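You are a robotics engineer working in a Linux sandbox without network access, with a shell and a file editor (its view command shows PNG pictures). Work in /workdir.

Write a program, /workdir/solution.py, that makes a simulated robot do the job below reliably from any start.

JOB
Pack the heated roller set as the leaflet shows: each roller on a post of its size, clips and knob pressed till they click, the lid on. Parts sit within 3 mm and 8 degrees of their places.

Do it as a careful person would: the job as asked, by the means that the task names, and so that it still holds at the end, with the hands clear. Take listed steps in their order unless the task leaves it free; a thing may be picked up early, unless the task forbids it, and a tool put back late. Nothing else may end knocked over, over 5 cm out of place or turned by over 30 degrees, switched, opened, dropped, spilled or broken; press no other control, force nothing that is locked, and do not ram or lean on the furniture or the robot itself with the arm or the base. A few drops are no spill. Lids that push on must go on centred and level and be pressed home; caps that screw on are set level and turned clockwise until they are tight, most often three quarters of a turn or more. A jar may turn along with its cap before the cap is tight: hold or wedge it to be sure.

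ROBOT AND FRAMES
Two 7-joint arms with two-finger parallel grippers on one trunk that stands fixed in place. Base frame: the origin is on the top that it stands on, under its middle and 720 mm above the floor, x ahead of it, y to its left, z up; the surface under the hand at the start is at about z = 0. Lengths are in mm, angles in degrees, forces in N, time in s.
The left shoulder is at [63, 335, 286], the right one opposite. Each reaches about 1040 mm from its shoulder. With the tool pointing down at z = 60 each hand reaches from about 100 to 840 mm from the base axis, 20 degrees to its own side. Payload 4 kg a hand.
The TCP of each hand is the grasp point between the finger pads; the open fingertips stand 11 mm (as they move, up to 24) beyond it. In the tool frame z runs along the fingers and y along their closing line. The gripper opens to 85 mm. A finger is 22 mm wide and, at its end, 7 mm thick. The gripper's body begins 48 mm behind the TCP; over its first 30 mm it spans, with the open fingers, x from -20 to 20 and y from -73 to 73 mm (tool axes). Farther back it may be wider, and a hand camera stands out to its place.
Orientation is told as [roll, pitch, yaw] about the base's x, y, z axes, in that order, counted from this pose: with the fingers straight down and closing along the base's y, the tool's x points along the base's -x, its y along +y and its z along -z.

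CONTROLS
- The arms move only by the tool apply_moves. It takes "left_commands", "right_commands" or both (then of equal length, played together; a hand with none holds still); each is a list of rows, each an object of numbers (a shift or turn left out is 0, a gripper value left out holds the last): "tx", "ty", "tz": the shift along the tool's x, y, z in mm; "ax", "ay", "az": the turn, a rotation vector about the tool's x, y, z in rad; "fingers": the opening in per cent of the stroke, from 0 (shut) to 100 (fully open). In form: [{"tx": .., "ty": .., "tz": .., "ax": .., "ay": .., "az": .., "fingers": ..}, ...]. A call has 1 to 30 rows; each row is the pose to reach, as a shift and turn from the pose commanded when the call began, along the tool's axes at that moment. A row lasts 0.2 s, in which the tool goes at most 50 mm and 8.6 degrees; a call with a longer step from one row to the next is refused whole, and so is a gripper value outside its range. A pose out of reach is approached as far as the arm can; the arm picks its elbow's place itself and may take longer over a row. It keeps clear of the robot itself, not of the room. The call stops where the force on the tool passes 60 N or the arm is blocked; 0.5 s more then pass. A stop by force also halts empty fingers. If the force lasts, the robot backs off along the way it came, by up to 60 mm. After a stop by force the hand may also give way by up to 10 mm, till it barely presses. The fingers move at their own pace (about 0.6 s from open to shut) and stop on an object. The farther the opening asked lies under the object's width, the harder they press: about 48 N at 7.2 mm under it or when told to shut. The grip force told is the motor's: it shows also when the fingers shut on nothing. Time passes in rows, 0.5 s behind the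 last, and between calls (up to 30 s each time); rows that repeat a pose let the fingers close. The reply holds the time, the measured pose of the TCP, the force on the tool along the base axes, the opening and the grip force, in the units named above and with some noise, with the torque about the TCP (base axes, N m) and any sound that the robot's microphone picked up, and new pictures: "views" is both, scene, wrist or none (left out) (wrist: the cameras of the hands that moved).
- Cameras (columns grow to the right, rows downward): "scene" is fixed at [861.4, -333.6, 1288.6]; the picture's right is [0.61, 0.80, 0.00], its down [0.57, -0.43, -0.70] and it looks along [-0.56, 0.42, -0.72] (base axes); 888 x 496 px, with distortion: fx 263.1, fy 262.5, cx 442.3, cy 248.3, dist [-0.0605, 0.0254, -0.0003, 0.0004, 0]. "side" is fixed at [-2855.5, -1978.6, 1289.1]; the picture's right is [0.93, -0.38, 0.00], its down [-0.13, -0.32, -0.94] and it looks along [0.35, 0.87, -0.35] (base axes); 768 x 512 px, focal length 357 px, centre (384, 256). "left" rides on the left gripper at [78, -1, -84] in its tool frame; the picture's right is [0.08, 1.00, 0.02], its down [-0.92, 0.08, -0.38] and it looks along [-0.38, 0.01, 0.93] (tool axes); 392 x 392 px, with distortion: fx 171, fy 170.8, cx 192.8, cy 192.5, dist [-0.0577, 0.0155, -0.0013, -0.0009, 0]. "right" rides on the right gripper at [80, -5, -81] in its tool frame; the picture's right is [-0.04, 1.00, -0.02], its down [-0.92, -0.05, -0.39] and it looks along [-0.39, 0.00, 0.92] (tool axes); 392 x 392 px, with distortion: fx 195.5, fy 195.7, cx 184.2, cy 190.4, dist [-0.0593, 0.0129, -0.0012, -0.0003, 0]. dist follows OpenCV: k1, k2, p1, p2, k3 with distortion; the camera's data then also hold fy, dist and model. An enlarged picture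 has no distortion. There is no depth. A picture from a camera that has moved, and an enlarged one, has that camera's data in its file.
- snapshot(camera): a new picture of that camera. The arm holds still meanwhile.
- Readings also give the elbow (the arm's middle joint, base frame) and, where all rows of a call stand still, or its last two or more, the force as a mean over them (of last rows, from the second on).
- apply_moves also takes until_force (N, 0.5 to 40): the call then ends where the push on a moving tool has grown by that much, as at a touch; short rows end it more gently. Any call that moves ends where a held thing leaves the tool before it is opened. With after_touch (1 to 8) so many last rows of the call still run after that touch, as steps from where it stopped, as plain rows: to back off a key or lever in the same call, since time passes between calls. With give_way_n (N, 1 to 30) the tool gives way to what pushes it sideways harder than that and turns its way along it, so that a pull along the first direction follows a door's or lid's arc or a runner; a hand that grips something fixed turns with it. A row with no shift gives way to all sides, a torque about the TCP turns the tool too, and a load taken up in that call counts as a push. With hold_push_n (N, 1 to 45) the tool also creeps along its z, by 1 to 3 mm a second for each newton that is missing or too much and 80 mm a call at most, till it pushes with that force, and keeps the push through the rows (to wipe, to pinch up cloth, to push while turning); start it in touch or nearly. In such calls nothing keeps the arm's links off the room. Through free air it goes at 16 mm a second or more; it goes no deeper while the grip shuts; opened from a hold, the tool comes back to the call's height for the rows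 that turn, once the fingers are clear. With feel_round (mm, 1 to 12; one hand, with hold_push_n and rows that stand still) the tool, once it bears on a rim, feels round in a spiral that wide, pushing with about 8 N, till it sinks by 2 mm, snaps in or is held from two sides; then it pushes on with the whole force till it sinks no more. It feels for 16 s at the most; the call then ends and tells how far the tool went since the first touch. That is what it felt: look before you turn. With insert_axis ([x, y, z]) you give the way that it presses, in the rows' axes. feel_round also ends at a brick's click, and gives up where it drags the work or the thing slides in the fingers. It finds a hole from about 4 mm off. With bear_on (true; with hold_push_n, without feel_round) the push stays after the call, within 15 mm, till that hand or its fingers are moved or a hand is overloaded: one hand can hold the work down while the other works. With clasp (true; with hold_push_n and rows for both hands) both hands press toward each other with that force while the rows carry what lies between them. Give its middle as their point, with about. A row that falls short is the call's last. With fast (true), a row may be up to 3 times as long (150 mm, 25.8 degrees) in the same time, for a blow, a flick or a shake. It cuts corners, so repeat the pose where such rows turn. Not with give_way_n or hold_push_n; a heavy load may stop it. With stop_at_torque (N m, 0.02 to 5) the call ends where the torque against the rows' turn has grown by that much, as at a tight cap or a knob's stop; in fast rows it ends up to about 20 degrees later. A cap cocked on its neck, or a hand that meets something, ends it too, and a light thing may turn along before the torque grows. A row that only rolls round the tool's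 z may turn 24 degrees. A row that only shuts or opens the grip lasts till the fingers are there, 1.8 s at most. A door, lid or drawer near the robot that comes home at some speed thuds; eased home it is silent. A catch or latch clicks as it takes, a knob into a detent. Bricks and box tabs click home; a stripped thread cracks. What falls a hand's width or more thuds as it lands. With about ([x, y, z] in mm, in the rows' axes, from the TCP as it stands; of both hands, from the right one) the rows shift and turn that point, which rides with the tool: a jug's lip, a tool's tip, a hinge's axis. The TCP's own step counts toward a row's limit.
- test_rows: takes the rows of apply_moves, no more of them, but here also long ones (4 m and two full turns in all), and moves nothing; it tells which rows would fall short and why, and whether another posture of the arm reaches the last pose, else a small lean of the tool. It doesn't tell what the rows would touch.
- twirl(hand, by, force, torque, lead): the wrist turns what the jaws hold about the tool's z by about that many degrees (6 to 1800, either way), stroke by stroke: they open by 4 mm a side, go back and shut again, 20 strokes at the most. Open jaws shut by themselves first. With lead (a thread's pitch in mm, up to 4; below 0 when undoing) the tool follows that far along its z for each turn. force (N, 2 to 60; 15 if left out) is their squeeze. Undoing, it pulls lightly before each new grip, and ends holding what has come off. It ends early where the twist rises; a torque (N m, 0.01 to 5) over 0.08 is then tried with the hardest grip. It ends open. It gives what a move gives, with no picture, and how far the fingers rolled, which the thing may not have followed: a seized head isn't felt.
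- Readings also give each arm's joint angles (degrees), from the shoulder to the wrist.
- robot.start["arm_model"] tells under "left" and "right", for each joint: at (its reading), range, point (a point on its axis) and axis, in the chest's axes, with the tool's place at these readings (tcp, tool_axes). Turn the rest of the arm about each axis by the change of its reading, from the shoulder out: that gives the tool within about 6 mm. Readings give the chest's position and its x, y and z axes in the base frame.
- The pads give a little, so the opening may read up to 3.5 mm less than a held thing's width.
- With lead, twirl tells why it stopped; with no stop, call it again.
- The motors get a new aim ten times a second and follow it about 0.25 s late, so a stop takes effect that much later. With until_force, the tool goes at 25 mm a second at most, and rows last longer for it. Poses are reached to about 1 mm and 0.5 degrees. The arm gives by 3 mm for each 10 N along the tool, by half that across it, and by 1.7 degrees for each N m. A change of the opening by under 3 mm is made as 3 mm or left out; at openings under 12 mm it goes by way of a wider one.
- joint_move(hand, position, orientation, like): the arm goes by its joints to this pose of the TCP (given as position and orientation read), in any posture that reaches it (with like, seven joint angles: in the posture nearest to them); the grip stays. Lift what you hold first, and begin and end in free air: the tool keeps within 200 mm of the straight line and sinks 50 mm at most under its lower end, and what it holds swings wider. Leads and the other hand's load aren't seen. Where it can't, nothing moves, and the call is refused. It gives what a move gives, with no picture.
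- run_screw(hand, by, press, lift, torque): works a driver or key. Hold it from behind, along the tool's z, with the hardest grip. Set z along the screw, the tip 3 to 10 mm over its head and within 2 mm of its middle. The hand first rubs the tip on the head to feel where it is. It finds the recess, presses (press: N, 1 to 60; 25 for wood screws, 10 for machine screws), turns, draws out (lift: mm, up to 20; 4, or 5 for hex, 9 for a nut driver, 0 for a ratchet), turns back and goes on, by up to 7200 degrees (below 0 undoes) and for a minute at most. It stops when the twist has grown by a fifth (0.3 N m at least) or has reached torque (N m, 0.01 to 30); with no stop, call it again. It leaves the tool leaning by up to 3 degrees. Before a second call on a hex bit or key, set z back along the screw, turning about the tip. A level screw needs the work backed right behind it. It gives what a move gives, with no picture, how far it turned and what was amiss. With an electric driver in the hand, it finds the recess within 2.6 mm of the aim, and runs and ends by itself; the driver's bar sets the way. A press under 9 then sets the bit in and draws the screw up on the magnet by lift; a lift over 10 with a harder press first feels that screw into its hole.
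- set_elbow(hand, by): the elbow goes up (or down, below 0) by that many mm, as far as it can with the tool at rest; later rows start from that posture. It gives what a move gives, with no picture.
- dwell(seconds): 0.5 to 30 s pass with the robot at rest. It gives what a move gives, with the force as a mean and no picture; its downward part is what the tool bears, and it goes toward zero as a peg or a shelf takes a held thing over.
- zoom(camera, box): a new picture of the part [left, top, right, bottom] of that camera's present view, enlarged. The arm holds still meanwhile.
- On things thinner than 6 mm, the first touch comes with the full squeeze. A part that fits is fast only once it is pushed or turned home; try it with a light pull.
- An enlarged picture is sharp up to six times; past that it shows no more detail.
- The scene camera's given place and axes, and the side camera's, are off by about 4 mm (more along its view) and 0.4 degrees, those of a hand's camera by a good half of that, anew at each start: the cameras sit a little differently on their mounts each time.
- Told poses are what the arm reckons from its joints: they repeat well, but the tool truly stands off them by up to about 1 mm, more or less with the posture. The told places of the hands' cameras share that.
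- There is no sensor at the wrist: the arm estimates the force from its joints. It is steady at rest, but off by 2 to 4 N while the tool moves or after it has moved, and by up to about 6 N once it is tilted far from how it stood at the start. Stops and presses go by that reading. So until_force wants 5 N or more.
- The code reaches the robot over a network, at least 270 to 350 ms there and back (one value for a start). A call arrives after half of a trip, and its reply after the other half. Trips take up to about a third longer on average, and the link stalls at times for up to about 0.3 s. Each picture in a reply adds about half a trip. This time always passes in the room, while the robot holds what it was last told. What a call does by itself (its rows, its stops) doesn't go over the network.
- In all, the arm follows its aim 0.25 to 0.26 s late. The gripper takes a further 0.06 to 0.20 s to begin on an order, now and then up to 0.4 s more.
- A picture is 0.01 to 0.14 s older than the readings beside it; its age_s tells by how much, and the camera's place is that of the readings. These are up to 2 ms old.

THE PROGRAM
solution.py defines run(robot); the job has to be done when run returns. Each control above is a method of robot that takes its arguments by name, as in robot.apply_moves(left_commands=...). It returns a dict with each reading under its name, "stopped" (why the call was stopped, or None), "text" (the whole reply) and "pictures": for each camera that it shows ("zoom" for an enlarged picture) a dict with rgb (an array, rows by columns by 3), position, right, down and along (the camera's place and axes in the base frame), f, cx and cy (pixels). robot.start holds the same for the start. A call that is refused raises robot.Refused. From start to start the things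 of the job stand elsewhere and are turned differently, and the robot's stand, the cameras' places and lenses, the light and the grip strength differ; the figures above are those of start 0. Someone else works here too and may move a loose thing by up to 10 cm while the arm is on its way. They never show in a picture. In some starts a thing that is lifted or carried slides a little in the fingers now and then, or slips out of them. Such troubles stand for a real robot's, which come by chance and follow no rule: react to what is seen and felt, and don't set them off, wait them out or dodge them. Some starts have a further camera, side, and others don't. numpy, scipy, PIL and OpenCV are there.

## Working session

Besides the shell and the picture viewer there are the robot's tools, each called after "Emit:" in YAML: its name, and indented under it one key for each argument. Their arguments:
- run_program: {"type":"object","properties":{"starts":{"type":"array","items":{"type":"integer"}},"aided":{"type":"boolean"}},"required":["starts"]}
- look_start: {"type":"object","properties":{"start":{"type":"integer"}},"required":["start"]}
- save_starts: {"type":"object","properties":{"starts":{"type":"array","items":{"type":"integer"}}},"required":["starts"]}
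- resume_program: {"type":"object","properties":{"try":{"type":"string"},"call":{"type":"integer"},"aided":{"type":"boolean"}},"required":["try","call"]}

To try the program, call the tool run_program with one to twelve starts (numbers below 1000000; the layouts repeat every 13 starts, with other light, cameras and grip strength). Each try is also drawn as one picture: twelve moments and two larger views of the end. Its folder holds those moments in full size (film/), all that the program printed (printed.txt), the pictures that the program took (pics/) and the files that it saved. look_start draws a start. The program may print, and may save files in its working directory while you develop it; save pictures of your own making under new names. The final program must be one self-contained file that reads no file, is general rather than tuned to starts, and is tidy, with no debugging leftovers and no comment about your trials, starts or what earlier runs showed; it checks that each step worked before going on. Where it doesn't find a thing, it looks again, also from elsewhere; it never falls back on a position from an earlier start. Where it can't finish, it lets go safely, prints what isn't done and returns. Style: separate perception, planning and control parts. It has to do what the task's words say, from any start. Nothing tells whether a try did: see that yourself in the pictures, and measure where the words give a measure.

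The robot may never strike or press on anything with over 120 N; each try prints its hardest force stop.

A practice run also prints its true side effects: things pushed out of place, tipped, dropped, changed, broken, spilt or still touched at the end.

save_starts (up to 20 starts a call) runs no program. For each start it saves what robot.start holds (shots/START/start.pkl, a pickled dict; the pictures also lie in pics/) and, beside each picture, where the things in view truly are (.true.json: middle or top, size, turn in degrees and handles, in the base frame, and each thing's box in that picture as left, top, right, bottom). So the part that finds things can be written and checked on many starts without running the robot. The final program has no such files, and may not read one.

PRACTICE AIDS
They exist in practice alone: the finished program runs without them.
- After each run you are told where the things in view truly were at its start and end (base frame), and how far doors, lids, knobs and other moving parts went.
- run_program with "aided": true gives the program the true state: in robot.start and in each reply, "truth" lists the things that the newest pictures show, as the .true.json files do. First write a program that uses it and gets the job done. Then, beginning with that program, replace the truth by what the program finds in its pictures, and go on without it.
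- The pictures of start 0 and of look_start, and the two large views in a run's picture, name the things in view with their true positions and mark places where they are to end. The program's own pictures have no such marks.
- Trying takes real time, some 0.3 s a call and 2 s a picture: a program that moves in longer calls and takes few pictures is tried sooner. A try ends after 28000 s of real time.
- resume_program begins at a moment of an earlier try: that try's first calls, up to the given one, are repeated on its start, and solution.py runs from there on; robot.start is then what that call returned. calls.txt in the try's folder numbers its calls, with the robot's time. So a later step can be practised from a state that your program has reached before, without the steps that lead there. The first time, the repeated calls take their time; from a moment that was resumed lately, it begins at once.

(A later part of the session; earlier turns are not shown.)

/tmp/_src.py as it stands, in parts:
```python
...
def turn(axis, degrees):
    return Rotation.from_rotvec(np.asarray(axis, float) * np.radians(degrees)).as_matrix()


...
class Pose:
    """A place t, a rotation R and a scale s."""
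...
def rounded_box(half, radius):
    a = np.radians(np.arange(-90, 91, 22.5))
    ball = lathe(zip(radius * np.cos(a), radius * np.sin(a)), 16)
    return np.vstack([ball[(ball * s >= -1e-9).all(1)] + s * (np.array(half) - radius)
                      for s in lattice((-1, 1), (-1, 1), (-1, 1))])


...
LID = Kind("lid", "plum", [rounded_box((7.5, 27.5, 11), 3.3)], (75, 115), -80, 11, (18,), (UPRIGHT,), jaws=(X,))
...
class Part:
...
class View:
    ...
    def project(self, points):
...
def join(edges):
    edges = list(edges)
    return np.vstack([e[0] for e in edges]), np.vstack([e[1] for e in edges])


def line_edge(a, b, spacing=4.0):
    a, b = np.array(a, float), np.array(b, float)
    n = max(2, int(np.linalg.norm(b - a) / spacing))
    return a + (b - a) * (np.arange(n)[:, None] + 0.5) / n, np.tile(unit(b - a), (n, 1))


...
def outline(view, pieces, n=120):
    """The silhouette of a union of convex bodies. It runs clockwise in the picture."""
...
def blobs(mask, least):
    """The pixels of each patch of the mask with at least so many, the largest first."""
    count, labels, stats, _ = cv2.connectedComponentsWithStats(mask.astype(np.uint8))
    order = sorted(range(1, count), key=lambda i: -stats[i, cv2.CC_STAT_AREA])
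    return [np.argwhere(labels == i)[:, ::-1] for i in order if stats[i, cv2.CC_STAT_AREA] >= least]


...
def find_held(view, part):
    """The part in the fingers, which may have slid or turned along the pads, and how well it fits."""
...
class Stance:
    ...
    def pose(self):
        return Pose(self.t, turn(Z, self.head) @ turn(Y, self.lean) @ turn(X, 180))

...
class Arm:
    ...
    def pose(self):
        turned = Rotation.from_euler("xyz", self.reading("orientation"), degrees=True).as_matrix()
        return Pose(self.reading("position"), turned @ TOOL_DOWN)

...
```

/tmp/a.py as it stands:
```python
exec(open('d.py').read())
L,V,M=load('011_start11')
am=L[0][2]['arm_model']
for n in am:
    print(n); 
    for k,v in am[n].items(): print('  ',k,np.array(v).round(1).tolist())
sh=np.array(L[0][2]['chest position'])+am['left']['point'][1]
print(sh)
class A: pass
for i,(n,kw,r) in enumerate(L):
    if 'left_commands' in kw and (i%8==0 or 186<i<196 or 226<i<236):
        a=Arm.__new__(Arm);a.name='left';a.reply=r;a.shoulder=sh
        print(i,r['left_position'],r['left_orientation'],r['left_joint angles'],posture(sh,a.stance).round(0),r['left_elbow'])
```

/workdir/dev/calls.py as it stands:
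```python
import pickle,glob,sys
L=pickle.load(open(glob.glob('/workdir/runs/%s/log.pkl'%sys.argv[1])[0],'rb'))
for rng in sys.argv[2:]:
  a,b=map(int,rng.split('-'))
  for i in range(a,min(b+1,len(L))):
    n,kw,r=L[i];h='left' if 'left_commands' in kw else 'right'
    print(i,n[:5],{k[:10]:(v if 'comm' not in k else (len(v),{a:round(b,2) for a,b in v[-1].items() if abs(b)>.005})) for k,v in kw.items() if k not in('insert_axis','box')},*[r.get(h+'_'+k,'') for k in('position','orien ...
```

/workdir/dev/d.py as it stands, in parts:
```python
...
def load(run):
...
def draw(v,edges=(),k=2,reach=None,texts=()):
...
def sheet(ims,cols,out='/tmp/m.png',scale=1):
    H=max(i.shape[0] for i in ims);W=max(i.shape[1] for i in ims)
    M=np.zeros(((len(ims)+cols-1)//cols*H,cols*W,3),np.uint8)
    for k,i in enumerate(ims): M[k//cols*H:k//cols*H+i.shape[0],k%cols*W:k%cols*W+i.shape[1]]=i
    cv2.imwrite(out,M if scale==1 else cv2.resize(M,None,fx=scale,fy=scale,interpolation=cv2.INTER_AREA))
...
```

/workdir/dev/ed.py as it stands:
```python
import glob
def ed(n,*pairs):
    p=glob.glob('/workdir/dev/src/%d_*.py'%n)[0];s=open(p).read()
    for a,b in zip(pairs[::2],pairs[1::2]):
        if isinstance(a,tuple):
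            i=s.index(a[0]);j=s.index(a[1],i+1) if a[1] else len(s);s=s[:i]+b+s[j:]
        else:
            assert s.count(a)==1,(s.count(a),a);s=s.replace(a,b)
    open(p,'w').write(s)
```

```bash
cd /workdir/dev; sed -i "s/np.array(v).round(1).tolist()/v/" /tmp/a.py; python /tmp/a.py | cut -c1-330
```

```text
left
   at [-0.97, 17.15, 35.41, 83.16, -9.92, 82.8, -143.59]
   range [[-175.0, 175.0], [-126.0, 126.0], [-175.0, 175.0], [2.0, 145.0], [-175.0, 175.0], [-117.0, 117.0], [-175.0, 175.0]]
   point [[60.0, 330.0, -128.3], [59.9, 335.4, 0.0], [121.8, 342.8, 201.1], [187.4, 338.7, 401.0], [357.5, 456.3, 373.9], [442.2, 518.6, 360.7], [442.4, 518.4, 193.2]]
   axis [[0.0, 0.0, -1.0], [-0.017, 0.9999, 0.0], [0.2948, 0.005, 0.9556], [-0.5674, 0.8055, 0.1708], [0.7985, 0.5889, -0.1248], [-0.5936, 0.8048, -0.0002], [0.0005, 0.0001, -1.0]]
   slides [False, False, False, False, False, False, False]
   tcp [442.4, 518.5, 51.2]
   tool_axes [[-1.0, 0.0, -0.0005], [0.0, 1.0, 0.0001], [0.0005, 0.0001, -1.0]]
right
   at [45.31, 18.4, 0.61, 72.08, -0.15, 89.46, 135.25]
   range [[-175.0, 175.0], [-126.0, 126.0], [-175.0, 175.0], [2.0, 145.0], [-175.0, 175.0], [-117.0, 117.0], [-175.0, 175.0]]
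   point [[60.0, -330.0, -128.3], [63.8, -333.8, 0.0], [115.1, -291.1, 199.7], [157.3, -239.3, 399.3], [300.8, -88.1, 397.5], [376.0, -13.4, 396.6], [376.0, -13.3, 229.1]]
   axis [[0.0, 0.0, 1.0], [-0.7109, 0.7032, 0.0], [-0.222, -0.2244, -0.9489], [-0.7038, 0.7104, -0.0034], [-0.7104, -0.7038, 0.0084], [-0.7038, 0.7104, -0.0007], [-0.0012, -0.0002, 1.0]]
   slides [False, False, False, False, False, False, False]
   tcp [376.2, -13.2, 87.1]
   tool_axes [[-1.0, 0.0003, -0.0012], [0.0003, 1.0, 0.0002], [0.0012, 0.0002, -1.0]]
[ 59.9 335.5 285.8]
16 [250.3, 136.8, 171.1] [0.2, 0.1, 179.9] [27.4, 7.5, -19.4, 128.1, 3.4, 44.7, -49.1] [ 46.   7.   0. 128.   0.  45. -46.] [109.9, 310.8, 702.8]
24 [385.5, 406.0, 107.0] [0.0, -0.3, -170.2] [0.9, 22.4, 18.5, 124.1, -12.0, 35.5, 16.3] [-12.  22.   0. 124.   0.  35.   2.] [222.0, 332.9, 674.0]
32 [345.1, 46.9, 161.2] [-0.1, -0.1, -179.9] [48.6, 22.7, 5.3, 107.6, -2.7, 50.0, -42.1] [ 45.  23.   0. 107.  -0.  50. -45.] [171.9, 212.0, 674.1]
40 [364.0, 428.2, 151.9] [-0.1, -0.4, 179.9] [5.8, 15.7, 29.0, 123.2, -10.5, 43.9, 30.1] [-17.  15.   0. 123.   0.  43.  17.] [177.0, 323.9, 689.9]
56 [286.7, 325.4, 251.0] [0.3, -0.1, -179.8] [42.6, -10.3, 35.9, 125.1, 6.4, 63.5, -10.2] [  3.  -7.   0. 124.  -0.  63.  -3.] [12.1, 384.1, 700.0]
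64 [287.1, 316.4, 68.6] [-0.2, -7.9, 179.6] [26.9, 25.2, 31.1, 138.3, -24.6, 30.2, 25.4] [  4.  23.   0. 137.  -1.  27.  -3.] [225.1, 253.0, 665.0]
72 [349.2, 160.4, 146.0] [0.2, -8.0, -149.8] [52.8, 22.2, 37.6, 118.1, -24.8, 52.3, -30.2] [ 25.  20.   0. 116.  -9.  48. -49.] [163.9, 203.9, 673.9]
80 [245.7, 411.5, 99.7] [-0.2, -8.2, -160.0] [22.1, 22.4, 58.3, 140.7, -27.3, 38.5, 38.7] [-22.  16.   0. 140.   0.  33.   1.] [215.8, 276.1, 673.0]
88 [351.3, 214.0, 104.5] [-0.3, -8.5, 140.0] [55.1, 29.0, 42.2, 121.3, -21.2, 46.4, 40.8] [ 25.  25.   0. 120.   3.  44.  13.] [184.8, 164.1, 651.9]
96 [327.7, 420.3, 106.7] [0.2, -0.3, 179.9] [25.9, 25.0, 59.0, 133.7, -35.4, 38.6, 59.8] [-17.  17.   0. 133.   0.  31.  17.] [228.2, 257.9, 665.0]
104 [294.8, 48.6, 160.6] [0.0, 0.3, -179.6] [98.0, 30.8, 68.3, 115.8, -34.5, 56.7, -12.8] [ 51.  19.   0. 113.   0.  47. -52.] [39.1, 110.1, 643.9]
112 [293.1, 325.0, 151.9] [0.2, 0.0, -179.9] [116.2, -8.5, 113.5, 137.6, 12.0, 39.6, -11.9] [  3.   5.   0. 136.  -0.  39.  -3.] [98.0, 373.9, 702.8]
128 [287.4, 324.3, 251.9] [0.1, 0.0, -179.6] [99.6, -37.6, 59.2, 125.4, 32.3, 78.1, -54.3] [  3.  -7.   0. 124.  -0.  63.  -3.] [110.1, 577.9, 622.0]
136 [429.2, 322.6, 69.5] [0.2, -0.2, 129.8] [132.1, -63.3, 98.2, 120.9, 69.8, 70.2, -17.2] [  2.  30.   0. 119.   0.  31.  48.] [318.9, 598.1, 480.1]
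144 [428.8, 322.4, 107.2] [0.2, 0.0, 130.1] [130.4, -57.3, 96.0, 119.1, 62.7, 70.2, -12.9] [  2.  25.   0. 118.  -0.  37.  48.] [297.1, 589.0, 518.0]
152 [428.8, 322.0, 107.7] [0.0, 0.1, 130.0] [130.6, -54.3, 98.9, 119.3, 60.9, 66.6, -10.9] [  2.  25.   0. 118.  -0.  37.  48.] [290.0, 577.9, 535.8]
160 [298.0, 160.7, 161.6] [-0.2, -0.1, 179.9] [154.5, -25.8, 103.9, 127.6, 33.1, 50.9, -71.4] [ 36.  11.   0. 126.  -0.  44. -36.] [226.0, 395.0, 667.1]
168 [174.5, 322.7, 177.0] [0.0, -15.8, 179.7] [103.2, -34.9, 71.0, 140.9, 24.7, 67.8, -52.1] [  4.  -2.   0. 139.  -1.  58.  -3.] [123.0, 557.0, 633.9]
184 [287.2, 324.7, 252.2] [0.0, 0.0, -179.8] [93.2, -31.8, 60.0, 125.4, 28.4, 73.8, -46.1] [  3.  -7.   0. 124.  -0.  63.  -3.] [80.9, 546.0, 646.0]
188 [325.8, 353.4, 108.7] [-0.1, -0.3, -179.9] [117.4, -39.0, 100.8, 136.4, 53.7, 50.2, -55.1] [ -4.  15.   0. 135.   0.  30.   4.] [190.8, 554.9, 617.0]
190 [325.6, 353.8, 100.3] [-0.1, -0.2, -179.8] [118.7, -39.6, 102.9, 137.1, 55.8, 48.8, -56.6] [ -4.  17.   0. 136.   0.  28.   4.] [197.9, 555.1, 614.0]
191 [325.6, 353.7, 69.4] [-0.1, -0.2, -179.8] [124.0, -42.6, 110.7, 139.2, 64.5, 44.7, -63.3] [ -4.  22.   0. 138.   0.  20.   4.] [229.1, 555.0, 599.2]
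192 [325.4, 353.9, 69.5] [0.2, 0.1, -179.8] [123.4, -42.6, 110.5, 139.5, 64.9, 44.2, -63.3] [ -4.  22.   0. 138.  -0.  20.   4.] [226.1, 555.9, 600.1]
193 [256.9, 58.6, 178.4] [0.0, 0.0, 179.6] [175.4, -39.8, 93.7, 119.3, 44.6, 65.7, -102.3] [ 55.  14.   0. 117.  -0.  49. -54.] [325.0, 338.9, 612.9]
194 [257.0, 58.5, 178.3] [0.0, 0.0, 179.6] [175.4, -39.8, 93.8, 119.3, 44.5, 65.6, -102.2] [ 55.  14.   0. 117.  -0.  49. -54.] [323.8, 339.0, 612.9]
195 [256.9, 58.5, 178.3] [0.0, 0.0, 179.6] [175.4, -39.8, 93.8, 119.3, 44.5, 65.6, -102.2] [ 55.  14.   0. 117.  -0.  49. -54.] [323.8, 339.0, 612.9]
200 [360.8, 366.0, 107.8] [-0.1, 0.0, 179.9] [119.9, -69.1, 79.0, 130.7, 67.1, 84.5, -71.4] [ -6.  19.   0. 129.  -0.  32.   6.] [263.9, 664.1, 442.0]
208 [286.7, 325.4, 252.9] [-0.2, 0.2, -180.0] [113.1, -51.0, 53.5, 125.4, 38.9, 90.8, -72.2] [  3.  -8.   0. 124.   0.  63.  -3.] [194.1, 625.0, 555.0]
216 [425.5, 362.7, 70.1] [-0.2, -0.1, 180.0] [125.7, -73.5, 88.0, 121.6, 74.8, 83.4, -66.6] [ -4.  30.   0. 120.   0.  30.   4.] [303.8, 650.1, 411.1]
224 [232.6, 360.4, 107.3] [-0.2, -16.2, 179.9] [116.5, -54.2, 89.9, 138.7, 48.5, 70.8, -62.9] [ -5.  17.   0. 137.   2.  42.   4.] [221.1, 627.1, 537.0]
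227 [232.6, 360.0, 69.8] [-0.2, -16.1, 179.9] [120.4, -58.5, 97.2, 141.3, 57.1, 66.9, -68.1] [ -5.  24.   0. 140.   3.  32.   3.] [251.2, 629.9, 511.1]
228 [232.8, 360.1, 70.0] [-0.2, -16.1, 179.9] [120.4, -58.5, 97.2, 141.3, 57.1, 66.9, -68.1] [ -5.  24.   0. 140.   3.  32.   3.] [251.2, 629.9, 511.1]
229 [255.2, 50.3, 178.7] [0.0, -15.8, -179.8] [174.7, -44.6, 101.4, 110.0, 30.9, 68.4, -85.2] [ 46.  22.   0. 108. -13.  62. -39.] [351.0, 344.1, 590.0]
232 [255.8, 49.4, 162.3] [0.0, -16.5, -179.8] [175.4, -47.7, 101.7, 110.8, 33.7, 67.7, -87.2] [ 45.  24.   0. 108. -13.  60. -37.] [366.9, 341.2, 573.0]
234 [256.0, 49.9, 128.6] [0.3, -16.4, -180.0] [175.4, -63.6, 90.7, 113.5, 49.6, 74.6, -102.8] [ 45.  27.   0. 111. -14.  54. -36.] [433.9, 347.9, 478.8]
235 [256.0, 50.0, 128.6] [0.3, -16.3, -180.0] [175.4, -63.5, 90.8, 113.5, 49.5, 74.6, -102.8] [ 45.  27.   0. 111. -14.  54. -36.] [433.9, 347.9, 478.8]
```

```bash
cd /workdir/dev; cut -c1-230 ../runs/011_start11/printed.txt | awk '/#38[0-9] =====/{p=1} p' | head -75; cat > /tmp/a.py <<'E'
exec(open('d.py').read())
L,V,M=load('011_start11')
ks=[i for i in V if i>=392]
print(ks)
sheet([draw(V[i],k=1,texts=[str(i)]) for i in ks[:24]],6,scale=0.75)
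print([V[i].size for i in ks[:4]])
E
python /tmp/a.py
```

```text
[395, 397, 399, 404, 405, 411, 413, 415, 420, 421, 423, 431, 435, 438, 440, 442, 445, 447, 451, 453, 455, 463, 466, 468, 470, 473, 475, 477, 482, 483]
[array([392, 392]), array([392, 392]), array([392, 392]), array([392, 392])]
```

View /tmp/m.png

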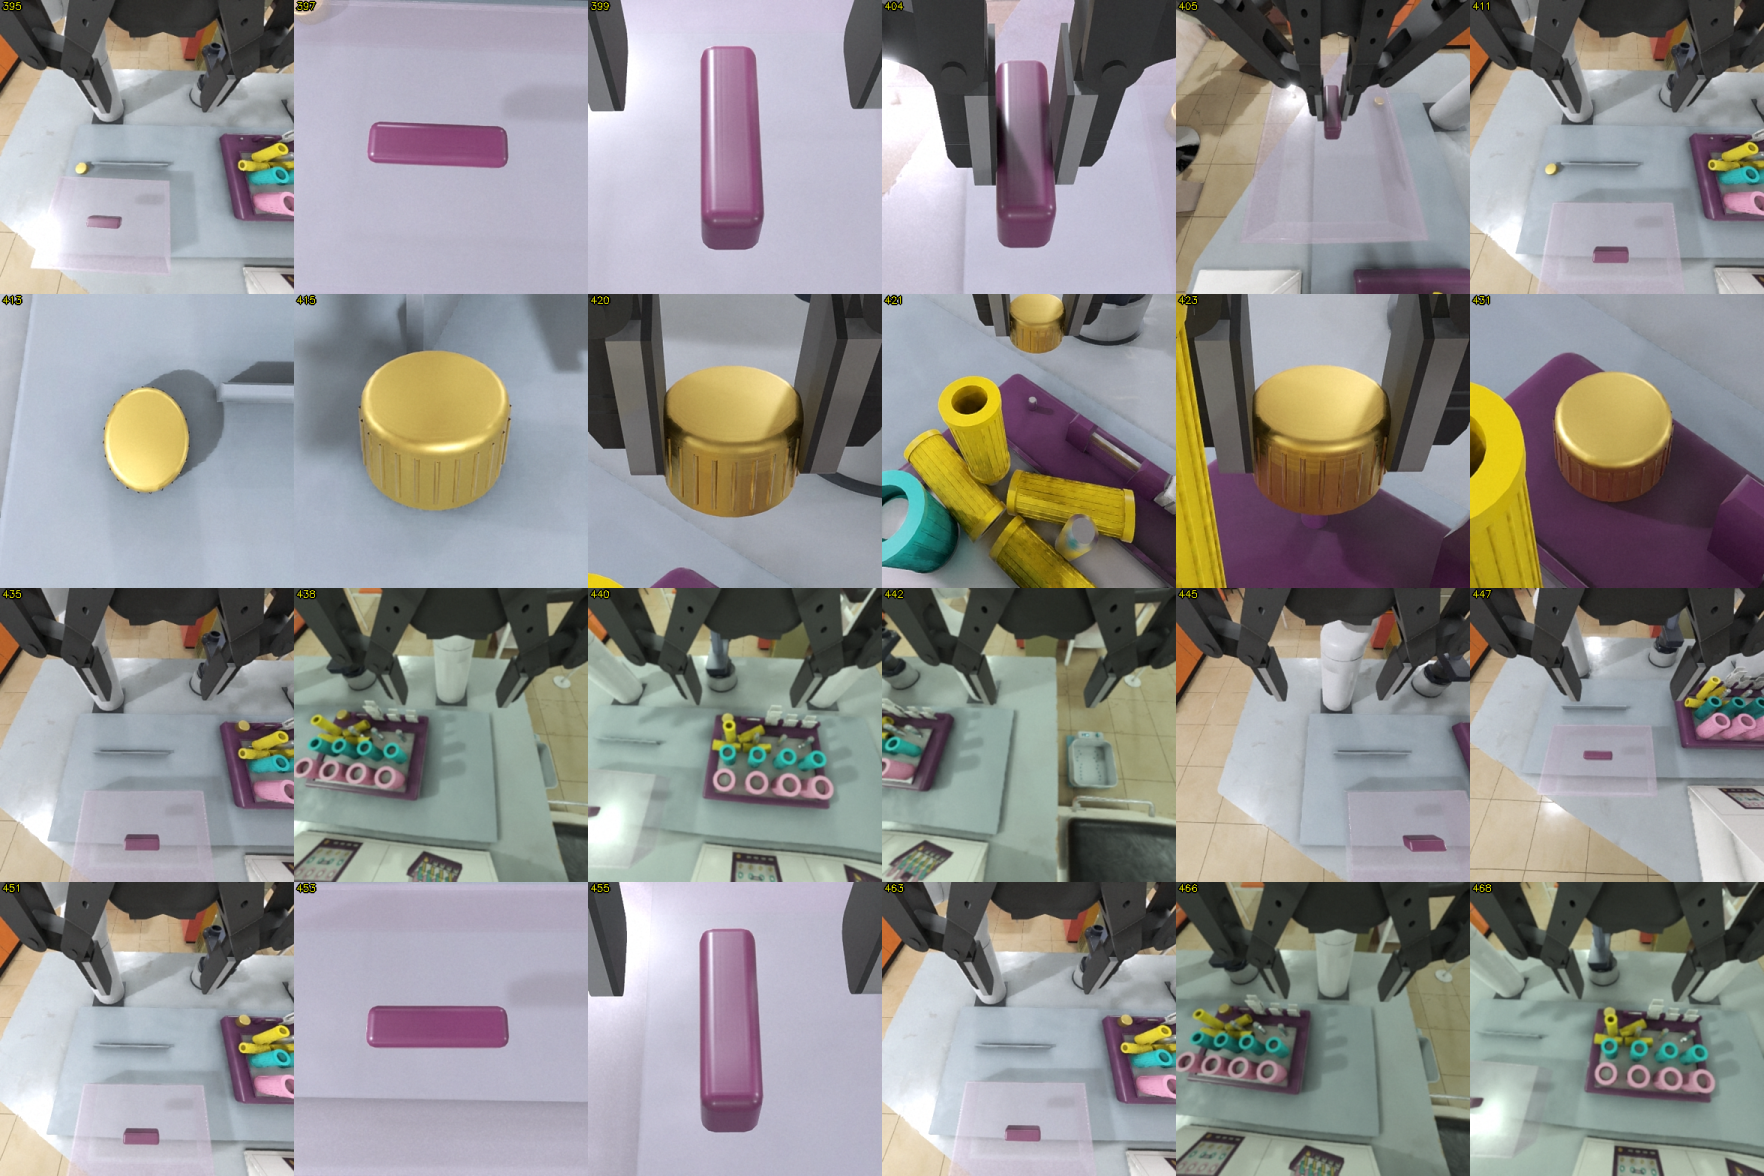

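```bash
cd /workdir/dev; cut -c1-230 ../runs/011_start11/printed.txt | awk '/^#39[0-9] /{p=1} p' | head -60; cat > /tmp/a.py <<'E'
exec(open('d.py').read())
L,V,M=load('011_start11')
for i in (397,399,404,405,453,455,475,477,482,483,413,415):
    print(i,[ (t['name'],t['centre'],t.get('size'),t.get('yaw'),t.get('tilt')) for t in L[i][2].get('truth',[]) if 'lid' in t['name'] or 'knob' in t['name'] or 'board' in t['name']], V[i].tool.t)
E
python /tmp/a.py
```

```text
#391 survey kn li
SETBACK no loose clip is to be seen
#393 ===== knob 0 708.2
#395 survey kn li
#395 aside lid [ 366.52 -276.68   92.22] [ 412.62 -210.71   90.54]
#399 take lid [ 367.24 -276.64   94.41] [0.06 0.72 3.23] -2.748 0.7 grasp 87.283 0 13.891 | vs truth [0.24 0.36 4.91] 87.0 0
#401 felt [-0.04  0.24 -0.17] [ 0.6 -1.1  1.8]
#402 gripped 1.0 42.9 [ 0.4 -1.5  2. ]
#404 held [-0.22 -0.02  2.86] [-0.06  2.93  0.57] 0.984 | vs truth [0.87 0.65 1.35] 88.0 0
#405  
   #407 731s stopped in row 4 (right hand): the force on the tool changed by as much as was asked; the commanded pose now lies on the row's line, as far along as the tool got
#407 felt [ 0.25 -0.6  11.43] [-0.4 -2.7  0.8]
#407 ease 1.1 [ 412.9 -210.3  121.2]
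#409 ===== knob 0 733.8
#411 survey kn li
#415 take knob [ 260.01 -373.79   18.83] [ 0.27 -0.23  3.32] 0.0 0.675 grasp -70.0 16 6.385
#417 felt [-0.18  0.57 -0.24] [-0.9  0.4  1.7]
#418 gripped -0.673 34.5 [-0.7  0.6  1.9]
#420 held [-0.09 -0.05 -0.23] [ 0.11 -1.64 -0.05] 0.974
#421 base [ 0.11 -0.29  0.49] -0.085 0.681
#423 held [-0.37 -0.44  0.03] [ 0.08 -0.2  -0.04] 0.974
#423 place 40.0 14.515 [194.18  38.32  53.55] False
   #424 762s stopped in row 11 (right hand): the force on the tool changed by as much as was asked; the commanded pose now lies on the row's line, as far along as the tool got
#424 felt [0.53 0.2  4.81] [-0.7 -0.7  4.6]
#425 pressed 25 False [0.93 0.6  3.31] [-1.3 -3.6 23.8]
   #426 767s heard: snap
#426 pressed 35 True [ 1.73  0.8  -3.29] [-0.1 -4.2 31.6]
#426 ease 28.4 [198.6  41.4  71.5]
#427 ease 4.1 [198.5  41.4  71.5]
#428 ease -0.5 [198.5  41.4  71.5]
#431 seated? knob [ 0.38 -0.03  2.63] 0.933 0.702
SETBACK the knob does not sit in its place
#433 ===== knob 0 776.1
#435 survey li
#438 survey li
#440 survey li
#442 survey li
#445 survey li
#447 survey li
SETBACK no loose knob is to be seen
#449 ===== lid 0 805.1
#451 survey li
#455 take lid [ 412.34 -213.69   90.74] [-0.05  0.07 -0.54] -0.896 0.525 grasp 89.062 0 13.879 | vs truth [0.34 0.31 1.24] 89.0 0
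#457 felt [-0.24  0.29 -0.51] [ 0.1 -1.   1.8]
#458 gripped 1.0 42.5 [-0.4 -0.2  1.8]
   #459 821s stopped in row 5 (right hand): the held thing left the tool; the commanded pose is now the measured one
SETBACK stopped in row 5 (right hand): the held thing left the tool; the commanded pose is now the measured one
#461 ===== lid 0 823.1
#463 survey 
#466 survey 
#468 survey 
#470 survey 
#473 survey li
#477 take lid [ 408.15 -213.83   90.77] [-0.1   0.08 -0.57] -0.988 0.55 grasp 88.856 0 13.881 | vs truth [0.15 0.17 1.27] 89.0 0
#479 felt [-0.45 -0.17 -0.23] [ 0.  -1.5  1.3]
#480 gripped 1.0 42.8 [-0.8  0.5  2.8]
#482 held [ 1.2  -0.59  0.55] [-0.07 -0.31 -0.2 ] 0.794 | vs truth [-0.38  2.96  3.82] 88.0 3
#483 base [ 0.31  0.62 -0.02] 0.396 0.16
#483 BASE NOT TRACKED
SETBACK the right hand did not arrive
397 [('roller set lid', [367.0, -277.0, 55.0], [230.0, 150.0, 91.0], 87.0, 0)] [ 298.58 -270.74  151.24]
399 [('roller set lid', [367.0, -277.0, 55.0], [230.0, 150.0, 91.0], 87.0, 0)] [ 366.35 -277.68  140.69]
404 [('roller set lid', [412.0, -211.0, 158.0], [230.0, 150.0, 91.0], 88.0, 0)] [ 412.87 -210.37  214.11]
405 [('roller set lid', [412.0, -211.0, 158.0], [230.0, 150.0, 91.0], 88.0, 0), ('heat knob', [260.0, -374.0, 18.0], [28.0, 28.0, 17.0], 140.0, 0), ('roller set board', [292.0, 10.0, 14.0], [865.0, 324.0, 31.0], -92.0, 0)] [ 412.78 -210.48  214.21]
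453 [('roller set lid', [412.0, -214.0, 55.0], [230.0, 150.0, 91.0], 89.0, 0)] [ 344.96 -207.77  151.56]
455 [('roller set lid', [412.0, -214.0, 55.0], [230.0, 150.0, 91.0], 89.0, 0)] [ 411.94 -213.9   140.56]
475 [('roller set lid', [408.0, -214.0, 55.0], [230.0, 150.0, 91.0], 89.0, 0), ('heat knob', [194.0, 38.0, 55.0], [28.0, 28.0, 17.0], -113.0, 0), ('roller set board', [292.0, 10.0, 14.0], [865.0, 324.0, 31.0], -92.0, 0)] [ 340.63 -207.32  152.49]
477 [('roller set lid', [408.0, -214.0, 55.0], [230.0, 150.0, 91.0], 89.0, 0), ('heat knob', [194.0, 38.0, 55.0], [28.0, 28.0, 17.0], -113.0, 0), ('roller set board', [292.0, 10.0, 14.0], [865.0, 324.0, 31.0], -92.0, 0)] [ 407.54 -214.36  141.09]
482 [('roller set lid', [302.0, 130.0, 159.0], [230.0, 150.0, 91.0], 88.0, 3)] [301.4  131.83 215.67]
483 [('roller set lid', [303.0, 130.0, 159.0], [230.0, 150.0, 91.0], 88.0, 3)] [301.68 131.52 215.59]
413 [('roller set lid', [412.0, -214.0, 55.0], [230.0, 150.0, 91.0], 89.0, 0)] [ 171.75 -366.6   176.3 ]
415 [('roller set lid', [412.0, -214.0, 55.0], [230.0, 150.0, 91.0], 89.0, 0)] [ 261.65 -377.68   62.72]
```

```bash
cd /workdir/dev; python calls.py 011_start11 403-409 481-486 | cut -c1-330; cat > /tmp/a.py <<'E'
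exec(open('d.py').read())
from scipy.optimize import least_squares
L,V,M=load('011_start11')
def contour(v):
    r,g,b=np.moveaxis(v.rgb,2,0)
    m=((r-g)>28)&(g<190)
    m=cv2.morphologyEx(m.astype(np.uint8),cv2.MORPH_CLOSE,np.ones((15,15)))
    px=blobs(m>0,300)[0]
    mm=np.zeros_like(m);cv2.fillConvexPoly(mm,cv2.convexHull(px.astype(np.int32)),1)
    c=cv2.findContours(mm,cv2.RETR_EXTERNAL,cv2.CHAIN_APPROX_NONE)[0][0][::4,0].astype(float)
    return c
pairs=[((397,399),(367,-277,-3)),((453,455),(412,-214,-1)),((475,477),(408,-214,-1))]
C={i:contour(V[i]) for p,_ in pairs for i in p}
def res(x):
    out=[]
    body=rounded_box(x[:3],x[3])
    for k,(p,_) in enumerate(pairs):
        q=x[5+3*k:8+3*k];pose=Pose(np.array([q[0],q[1],x[4]]),turn(Z,q[2]))
        for i in p:
            h=cv2.convexHull(V[i].project(pose(body)).astype(np.float32))
            out+=[(cv2.pointPolygonTest(h,tuple(c),True)-0.5) for c in C[i]]
    return np.array(out)
x0=np.r_[7.5,27.5,11,3.3,90,np.ravel([q for _,q in pairs])]
s=least_squares(res,x0,loss='soft_l1',diff_step=None,x_scale=1,jac=lambda x:np.array([(res(x+0.02*e)-res(x-0.02*e))/0.04 for e in np.eye(len(x))]).T)
print(s.x,np.std(s.fun))
x=s.x;ims=[]
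for k,(p,_) in enumerate(pairs):
    q=x[5+3*k:8+3*k];pose=Pose(np.array([q[0],q[1],x[4]]),turn(Z,q[2]))
    ims+=[draw(V[i],[outline(V[i],[pose(rounded_box(x[:3],x[3]))])]) for i in p]
sheet(ims[:4],2,scale=0.8)
E
python /tmp/a.py
```

```text
403 apply {'right_comm': (10, {'tx': 68.06, 'ty': 42.39, 'tz': -102.67, 'az': -0.02})} [412.9, -210.0, 214.2] [0.0, 0.0, -91.6] [-1.0, 0.1, 0.2] 16.0 726.1  
404 zoom {'camera': 'right'}       
405 snaps {'camera': 'right'}       
406 apply {'right_comm': (5, {'tx': 0.74, 'ty': -0.07, 'tz': 91.69, 'ay': -0.05, 'az': -0.01})} [412.6, -209.2, 122.6] [-0.3, -3.0, -91.0] [1.6, 0.0, -0.3] 16.0 729.2  
407 apply {'right_comm': (7, {'tx': 0.54, 'ty': 0.03, 'tz': 12.95}), 'until_forc': 8.0} [412.9, -210.3, 121.2] [-0.3, -2.7, -91.0] [-0.4, -2.7, 0.8] 16.0 730.8  stopped in row 4 (right hand): the force on the tool changed by as much as was asked; the commanded pose now lies on the row's line, as far along as the tool got
408 apply {'right_comm': (1, {'fingers': 23.47})} [412.8, -210.0, 121.3] [0.1, -3.1, -91.0] [1.0, -1.3, 2.1] 20.4 732.5  
409 apply {'right_comm': (2, {'tx': -0.94, 'ty': -0.16, 'tz': -23.81, 'ay': -0.01})} [412.4, -209.9, 144.8] [0.2, -3.1, -91.0] [-0.6, 0.1, 0.7] 20.4 733.8  
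481 apply {'right_comm': (21, {'tx': 344.12, 'ty': -112.65, 'tz': -106.87, 'az': 0.02})} [302.1, 131.6, 215.4] [0.2, 0.2, -92.3] [0.9, -0.3, -1.1] 16.5 866.3  
482 zoom {'camera': 'right'}       
483 zoom {'camera': 'right'}       
484 apply {'right_comm': (5, {'tx': -1.04, 'ty': -0.44, 'tz': 60.57})} [312.0, 137.6, 180.9] [0.7, 1.9, -91.6] [11.4, 6.0, 34.6] 17.9 869.4  
485 apply {'right_comm': (1, {'fingers': 30.4})} [310.6, 138.8, 184.6] [-0.5, 1.3, -91.7] [-1.4, -0.7, 0.7] 25.5 871.9  
486 apply {'right_comm': (1, {'ax': -0.01})} [310.3, 138.1, 177.2] [0.4, 1.8, -92.5] [10.5, 8.9, 31.4] 23.5 873.5  
[   7.88   27.96   10.63    4.4    90.63  366.91 -277.51   -2.75  412.5  -213.92   -0.89  408.29 -214.1    -0.97] 0.9703974638647335
```

View /tmp/m.png

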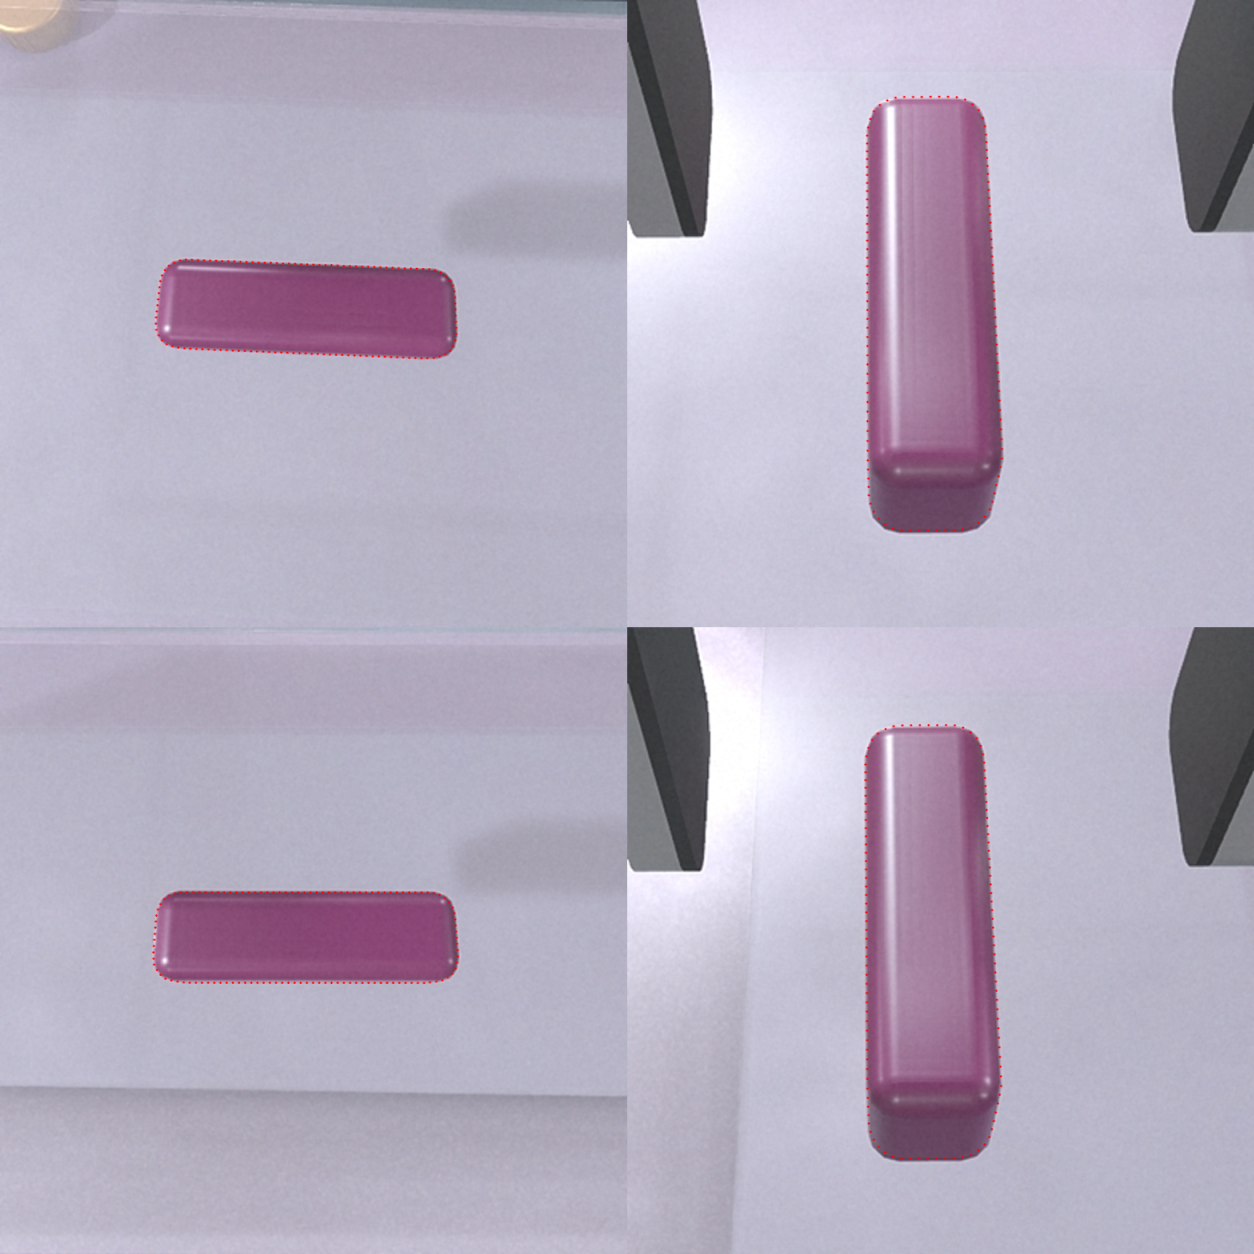

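```bash
cd /workdir/dev; python - <<'E'
from ed import ed
ed(1,'[rounded_box((7.5, 27.5, 11), 3.3)], (75, 115), -80, 11','[rounded_box((7.9, 27.9, 10.8), 4.2)], (75, 115), -80.4, 10.8')
E
grep -n "lid" ../runs/011_start{2,5}/printed.txt ../runs/00[567]*/printed.txt| grep -v survey | cut -c1-200 | head -20; cat > /tmp/a.py <<'E'
exec(open('d.py').read())
L,V,M=load('011_start11')
def cover(pose):
    c=[(75,115),(-75,115),(-75,-115),(75,-115)]
    e=[]
    for a,b in zip(c,c[1:]+c[:1]):
        for z in(-10.8,-80.4): e.append(line_edge(pose((*a,z)),pose((*b,z)),8))
        e.append(line_edge(pose((*a,-10.8)),pose((*a,-80.4)),8))
    return join(e)
ims=[]
for i,j,t,yaw in((404,405,(412,-211,193),-2),(482,483,(302,131,194),-2),(455,451,(412.5,-213.9,90.4),-0.9),(399,395,(366.9,-277.5,90.4),-2.75)):
    v=V[i];p=Part(LID,Pose(np.array(t,float),turn(Z,yaw)))
    if i in(404,482):
        p,q=find_held(v,p);print(p.pose.t,p.pose.rotation,q)
    ims.append(draw(V[j],[cover(p.pose)]))
sheet(ims,2)
E
python /tmp/a.py
```

```text
[ 412.8  -211.25  192.37] [-0.17  0.05 -1.79] 0.9836065573770492
[301.42 131.76 194.74] [-0.85 -0.03 -2.11] 0.967741935483871
```

View /tmp/m.png

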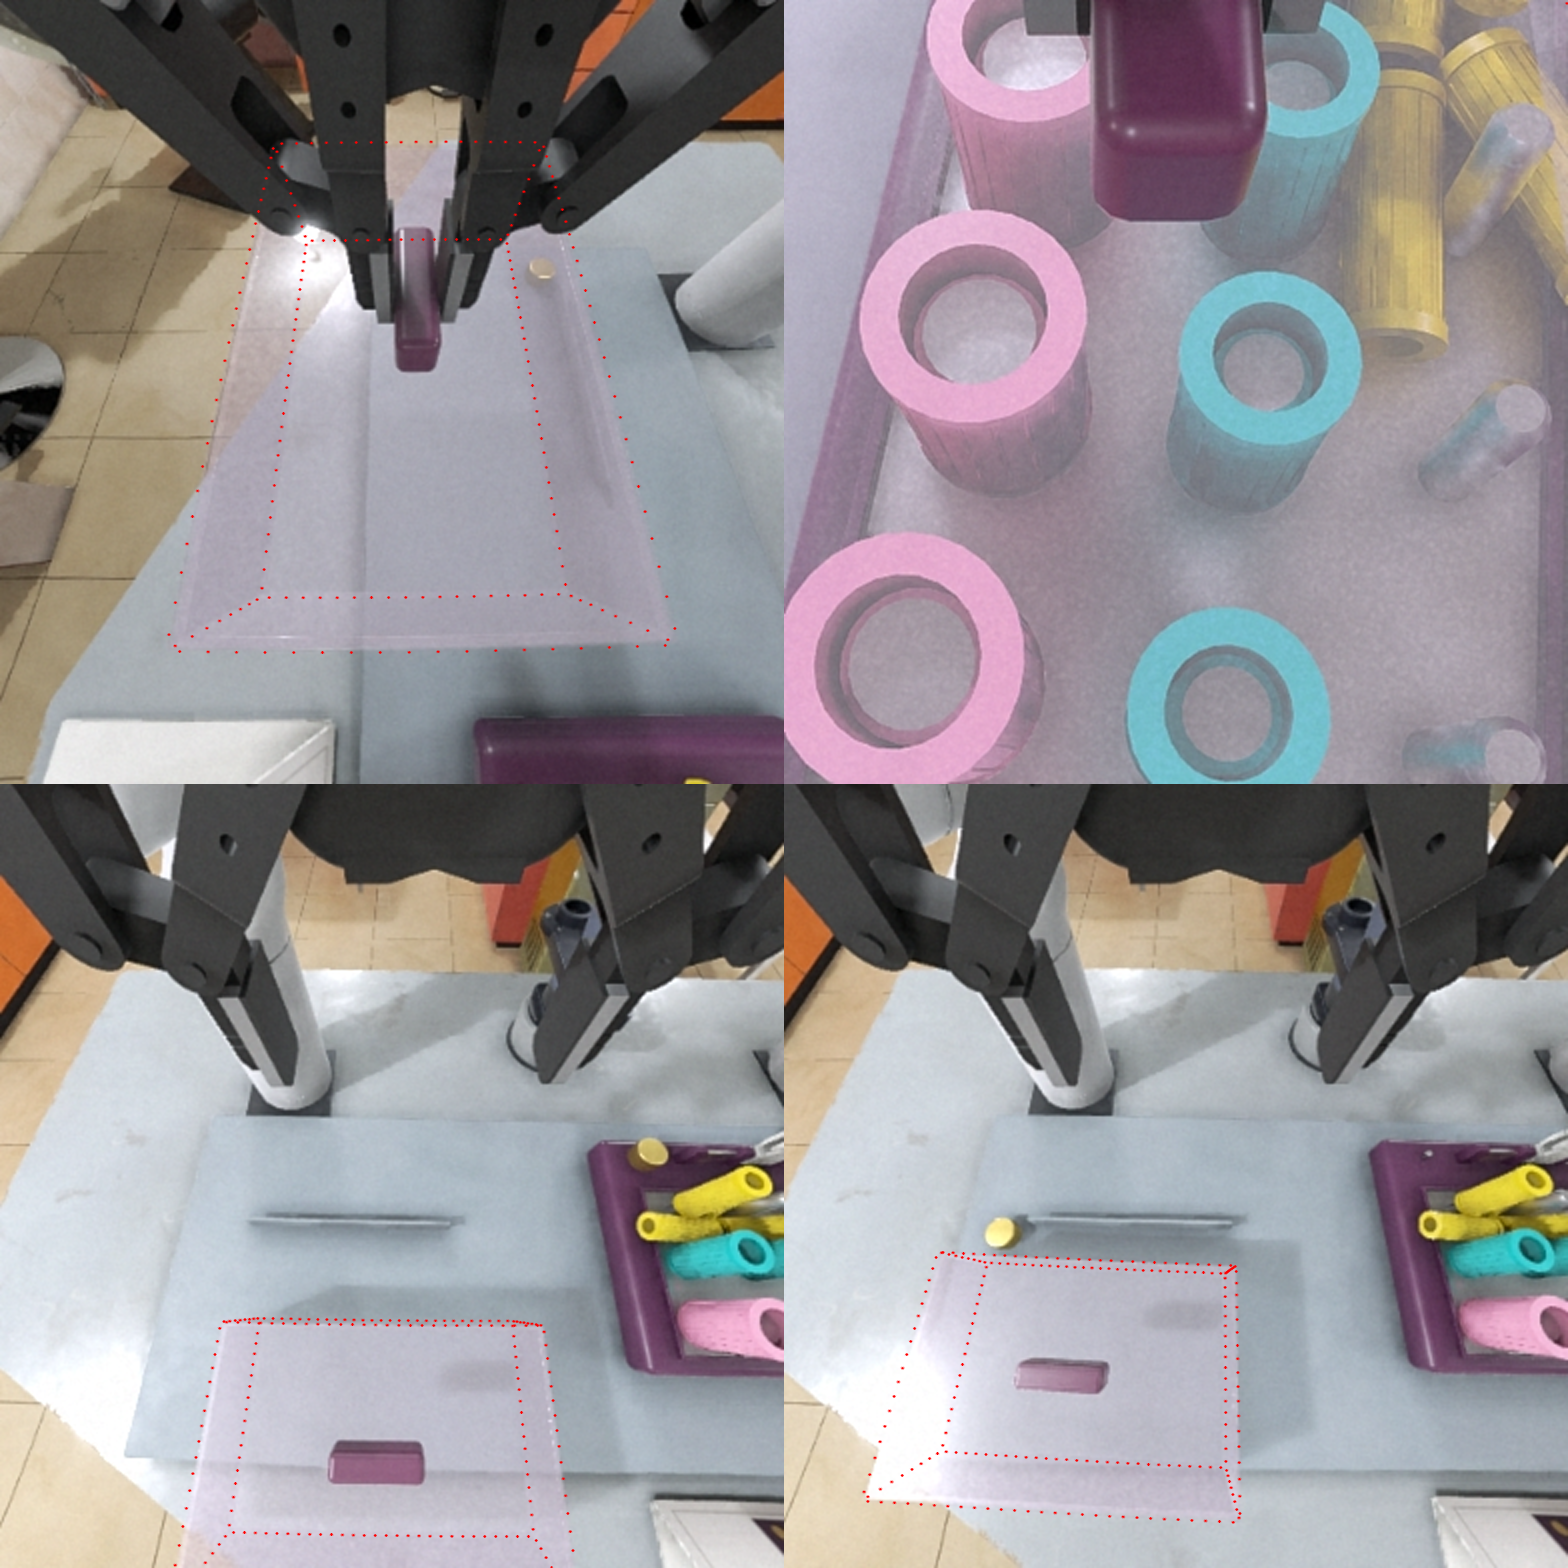

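```bash
cd /workdir/dev; cat > /tmp/a.py <<'E'
exec(open('d.py').read())
from collections import Counter
c=Counter()
for f in glob.glob('../shots/*/pics/*.true.json'):
    j=json.load(open(f))
    for t in (j if isinstance(j,list) else j.get('things',j.get('truth'))):
        c[t['name'],t.get('tilt'),tuple(t.get('size',()))]+=1
for k in sorted(c,key=str):
    if 'board' not in k[0]: print(k,c[k])
E
python /tmp/a.py | head -40; for s in 2 5; do cut -c1-200 ../runs/011_start$s/printed.txt | awk '/===== clip/{p=1} p' | head -24; done; cat t12.py | head -40
```

```text
('butterfly clip', 0, (28.0, 17.0, 33.0)) 426
('jumbo heated roller', 0, (38.0, 38.0, 60.0)) 568
('large heated roller', 0, (30.0, 30.0, 60.0)) 568
('roller set lid', 0, (230.0, 150.0, 91.0)) 142
('small heated roller', 0, (23.0, 23.0, 60.0)) 568
#237 ===== clip 0 405.9
#240 survey kn cl cl cl cl
#244 take clip [ 309.51 -163.94   27.3 ] [-0.04  0.21 -0.39] 6.971 0.972 grasp 6.971 0 15.828 | vs truth [0.51 0.06 1.3 ] 97.0 0
#246 felt [-0.51 -0.16 -0.33] [-0.1 -1.5  0. ]
#247 gripped -0.1 36.1 [-0.1 -1.3  0.5]
#249 held [-0.21 -0.05 -0.16] [ 0.02 -0.35 -0.02] 0.974 | vs truth [ 0.9  -0.22  0.66] 98.0 0
#250 base [-1.39 -0.29  1.4 ] -0.337 0.948
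#252 held [ 0.26 -0.09 -0.16] [ 0.03 -0.11 -0.05] 0.932 | vs truth [ 1.21 -0.03  0.76] 97.0 0
#252 place 7.242 -0.114 [193.98 268.65  62.51] False
#253 felt [0.15 0.44 4.17] [-1.  -1.8  7.2]
   #254 437s heard: snap
#254 pressed 25 True [-0.25  0.34  2.07] [ -2.5 -10.2  25.2]
#254 ease 23.3 [193.5 269.   94.6]
#255 ease 9.6 [193.6 269.   94.6]
#256 ease 3.7 [193.7 269.   94.6]
#259 seated? clip [0.38 0.47 2.53] 0.972 0.976
SETBACK the clip does not sit in its place
#261 ===== clip 0 445.5
#263 survey kn cl cl cl li
#267 take clip [ 334.86 -257.75   22.4 ] [-0.02  0.04 -0.85] 16.985 0.92 grasp 17.01 0 12.098
#269 felt [ 0.14  0.35 -0.14] [-0.6 -0.9  0.4]
#270 gripped -0.1 35.9 [-0.9 -0.6  0.5]
#272 held [-0.88 -0.45  0.  ] [ 0.01 -0.4   0.02] 0.966
#273 base [0.18 0.11 0.69] 0.033 0.911
#245 ===== clip 0 447.7
#248 survey kn cl cl cl cl li
#252 take clip [ 376.81 -283.5    26.98] [-0.03 -0.07 -0.78] 2.541 0.87 grasp 2.523 0 15.912
#254 felt [-0.01  0.7   0.09] [ 0.7 -2.   0.2]
#255 gripped 0.1 32.5 [ 0.8 -2.   0.6]
#257 held [-0.36  0.51 -0.59] [-0.3  -0.01  0.88] 0.879
#258 base [-0.2  -0.24  0.17] -0.147 0.959
#260 held [ 0.16 -0.15  0.01] [-0.04  0.07  0.14] 0.784
#260 place 5.338 0.04 [262.73 258.32  66.39] False
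#261 felt [-0.17  0.53  4.52] [ 0.3 -1.5  7.1]
   #262 482s heard: snap
#262 pressed 25 True [-0.27  0.03  2.12] [ -2.6 -10.2  25.9]
#262 ease 22.8 [263.4 259.1  98.3]
#263 ease 9.7 [263.4 259.1  98.3]
#264 ease 3.9 [263.4 259.1  98.3]
#267 seated? clip [0.59 0.64 2.48] 0.972 0.976
SETBACK the clip does not sit in its place
#269 ===== clip 0 491.4
#271 survey kn cl cl cl li
#275 take clip [ 355.89 -134.61   31.61] [-0.01 -0.34 -1.04] 4.482 0.893 grasp 4.508 0 15.89 | vs truth [-0.11  0.39  0.61] 94.0 0
#277 felt [ 0.11 -0.49  0.25] [ 1.  -1.5  1. ]
#278 gripped 0.1 32.6 [ 0.4 -1.4  1.1]
#280 held [-0.43 -0.28  0.02] [ 0.03  0.04 -0.11] 0.868 | vs truth [-0.46  0.1  -0.11] 95.0 0
#281 base [-0.05 -0.02  0.24] -0.082 0.918
exec(open('/workdir/dev/d.py').read())
L,V,M=load('009_start11')
for vs in((4,6,8,10),(13,15,17,19)):
  for sl in(0.02,0):
    f,b,q=calibrate([V[i] for i in vs],find_base(V[vs[0]],36),sl);print(f.t,f.rotation,b.t,b.s,q)
T=Table(Pose(np.array([301.88,132.34,46.07]),turn(Z,-1.716)))
for i in (21,23,27,31,37,41,43,67,69,73,83,137,146,148,175,177,234,259,264,266):
    t0=time.time()
    v=V[i];P=T.parts_in(v,['pink','teal','yellow','white','plum']);print(i,' '.join(p.kind.name[:2]+'_'*int(not p.upright) for p in P),'%.1f'%(time.time()-t0))
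for i in (159,162,188,191,217,243):
    v=V[i];TT=[t for t in L[i][2]['truth'] if 'clip' in t['name']];t=min(TT,key=lambda t:np.linalg.norm(t['centre']-v.tool.t))
    p=Part(CLIP,Pose(np.array(t['centre']),turn(Z,v.tool.yaw)))
    q,qq=find_held(v,p);print(q.pose.t-p.pose.t,q.pose.tilt,t['tilt'],qq)
P=T.parts_in(V[259],['yellow','plum']);k,l=P;sh=np.array([63,-335,286.])
B=base_blocks(T.base)+room_blocks(T.base)+[ridge_block(T.base,k.pose)]
t0=time.time();s=free_spot(T.base,l,B+part_blocks(k),k.pose);print(k.pose.t,l.pose.t,s.t,time.time()-t0)
print(plan_grasp(sh,k,T.seat(KNOB,0),B+part_blocks(Part(LID,s))))
for run in('007_start11','007_start2','007_start12'):
    L,V,M=load(run)
    for s,zs,sv in((4,(6,8,10),12),(15,(17,19,21),23)):
        f,b,q=calibrate([V[i] for i in zs]+[V[s]],find_base(V[s],42),0);v=V[sv];v.camera=v.told@f
        print(b.t,q,' '.join(p.kind.name[:2]+'_'*int(not p.upright) for p in Table(b).parts_in(v,['pink','teal','yellow','white','plum'])))
```

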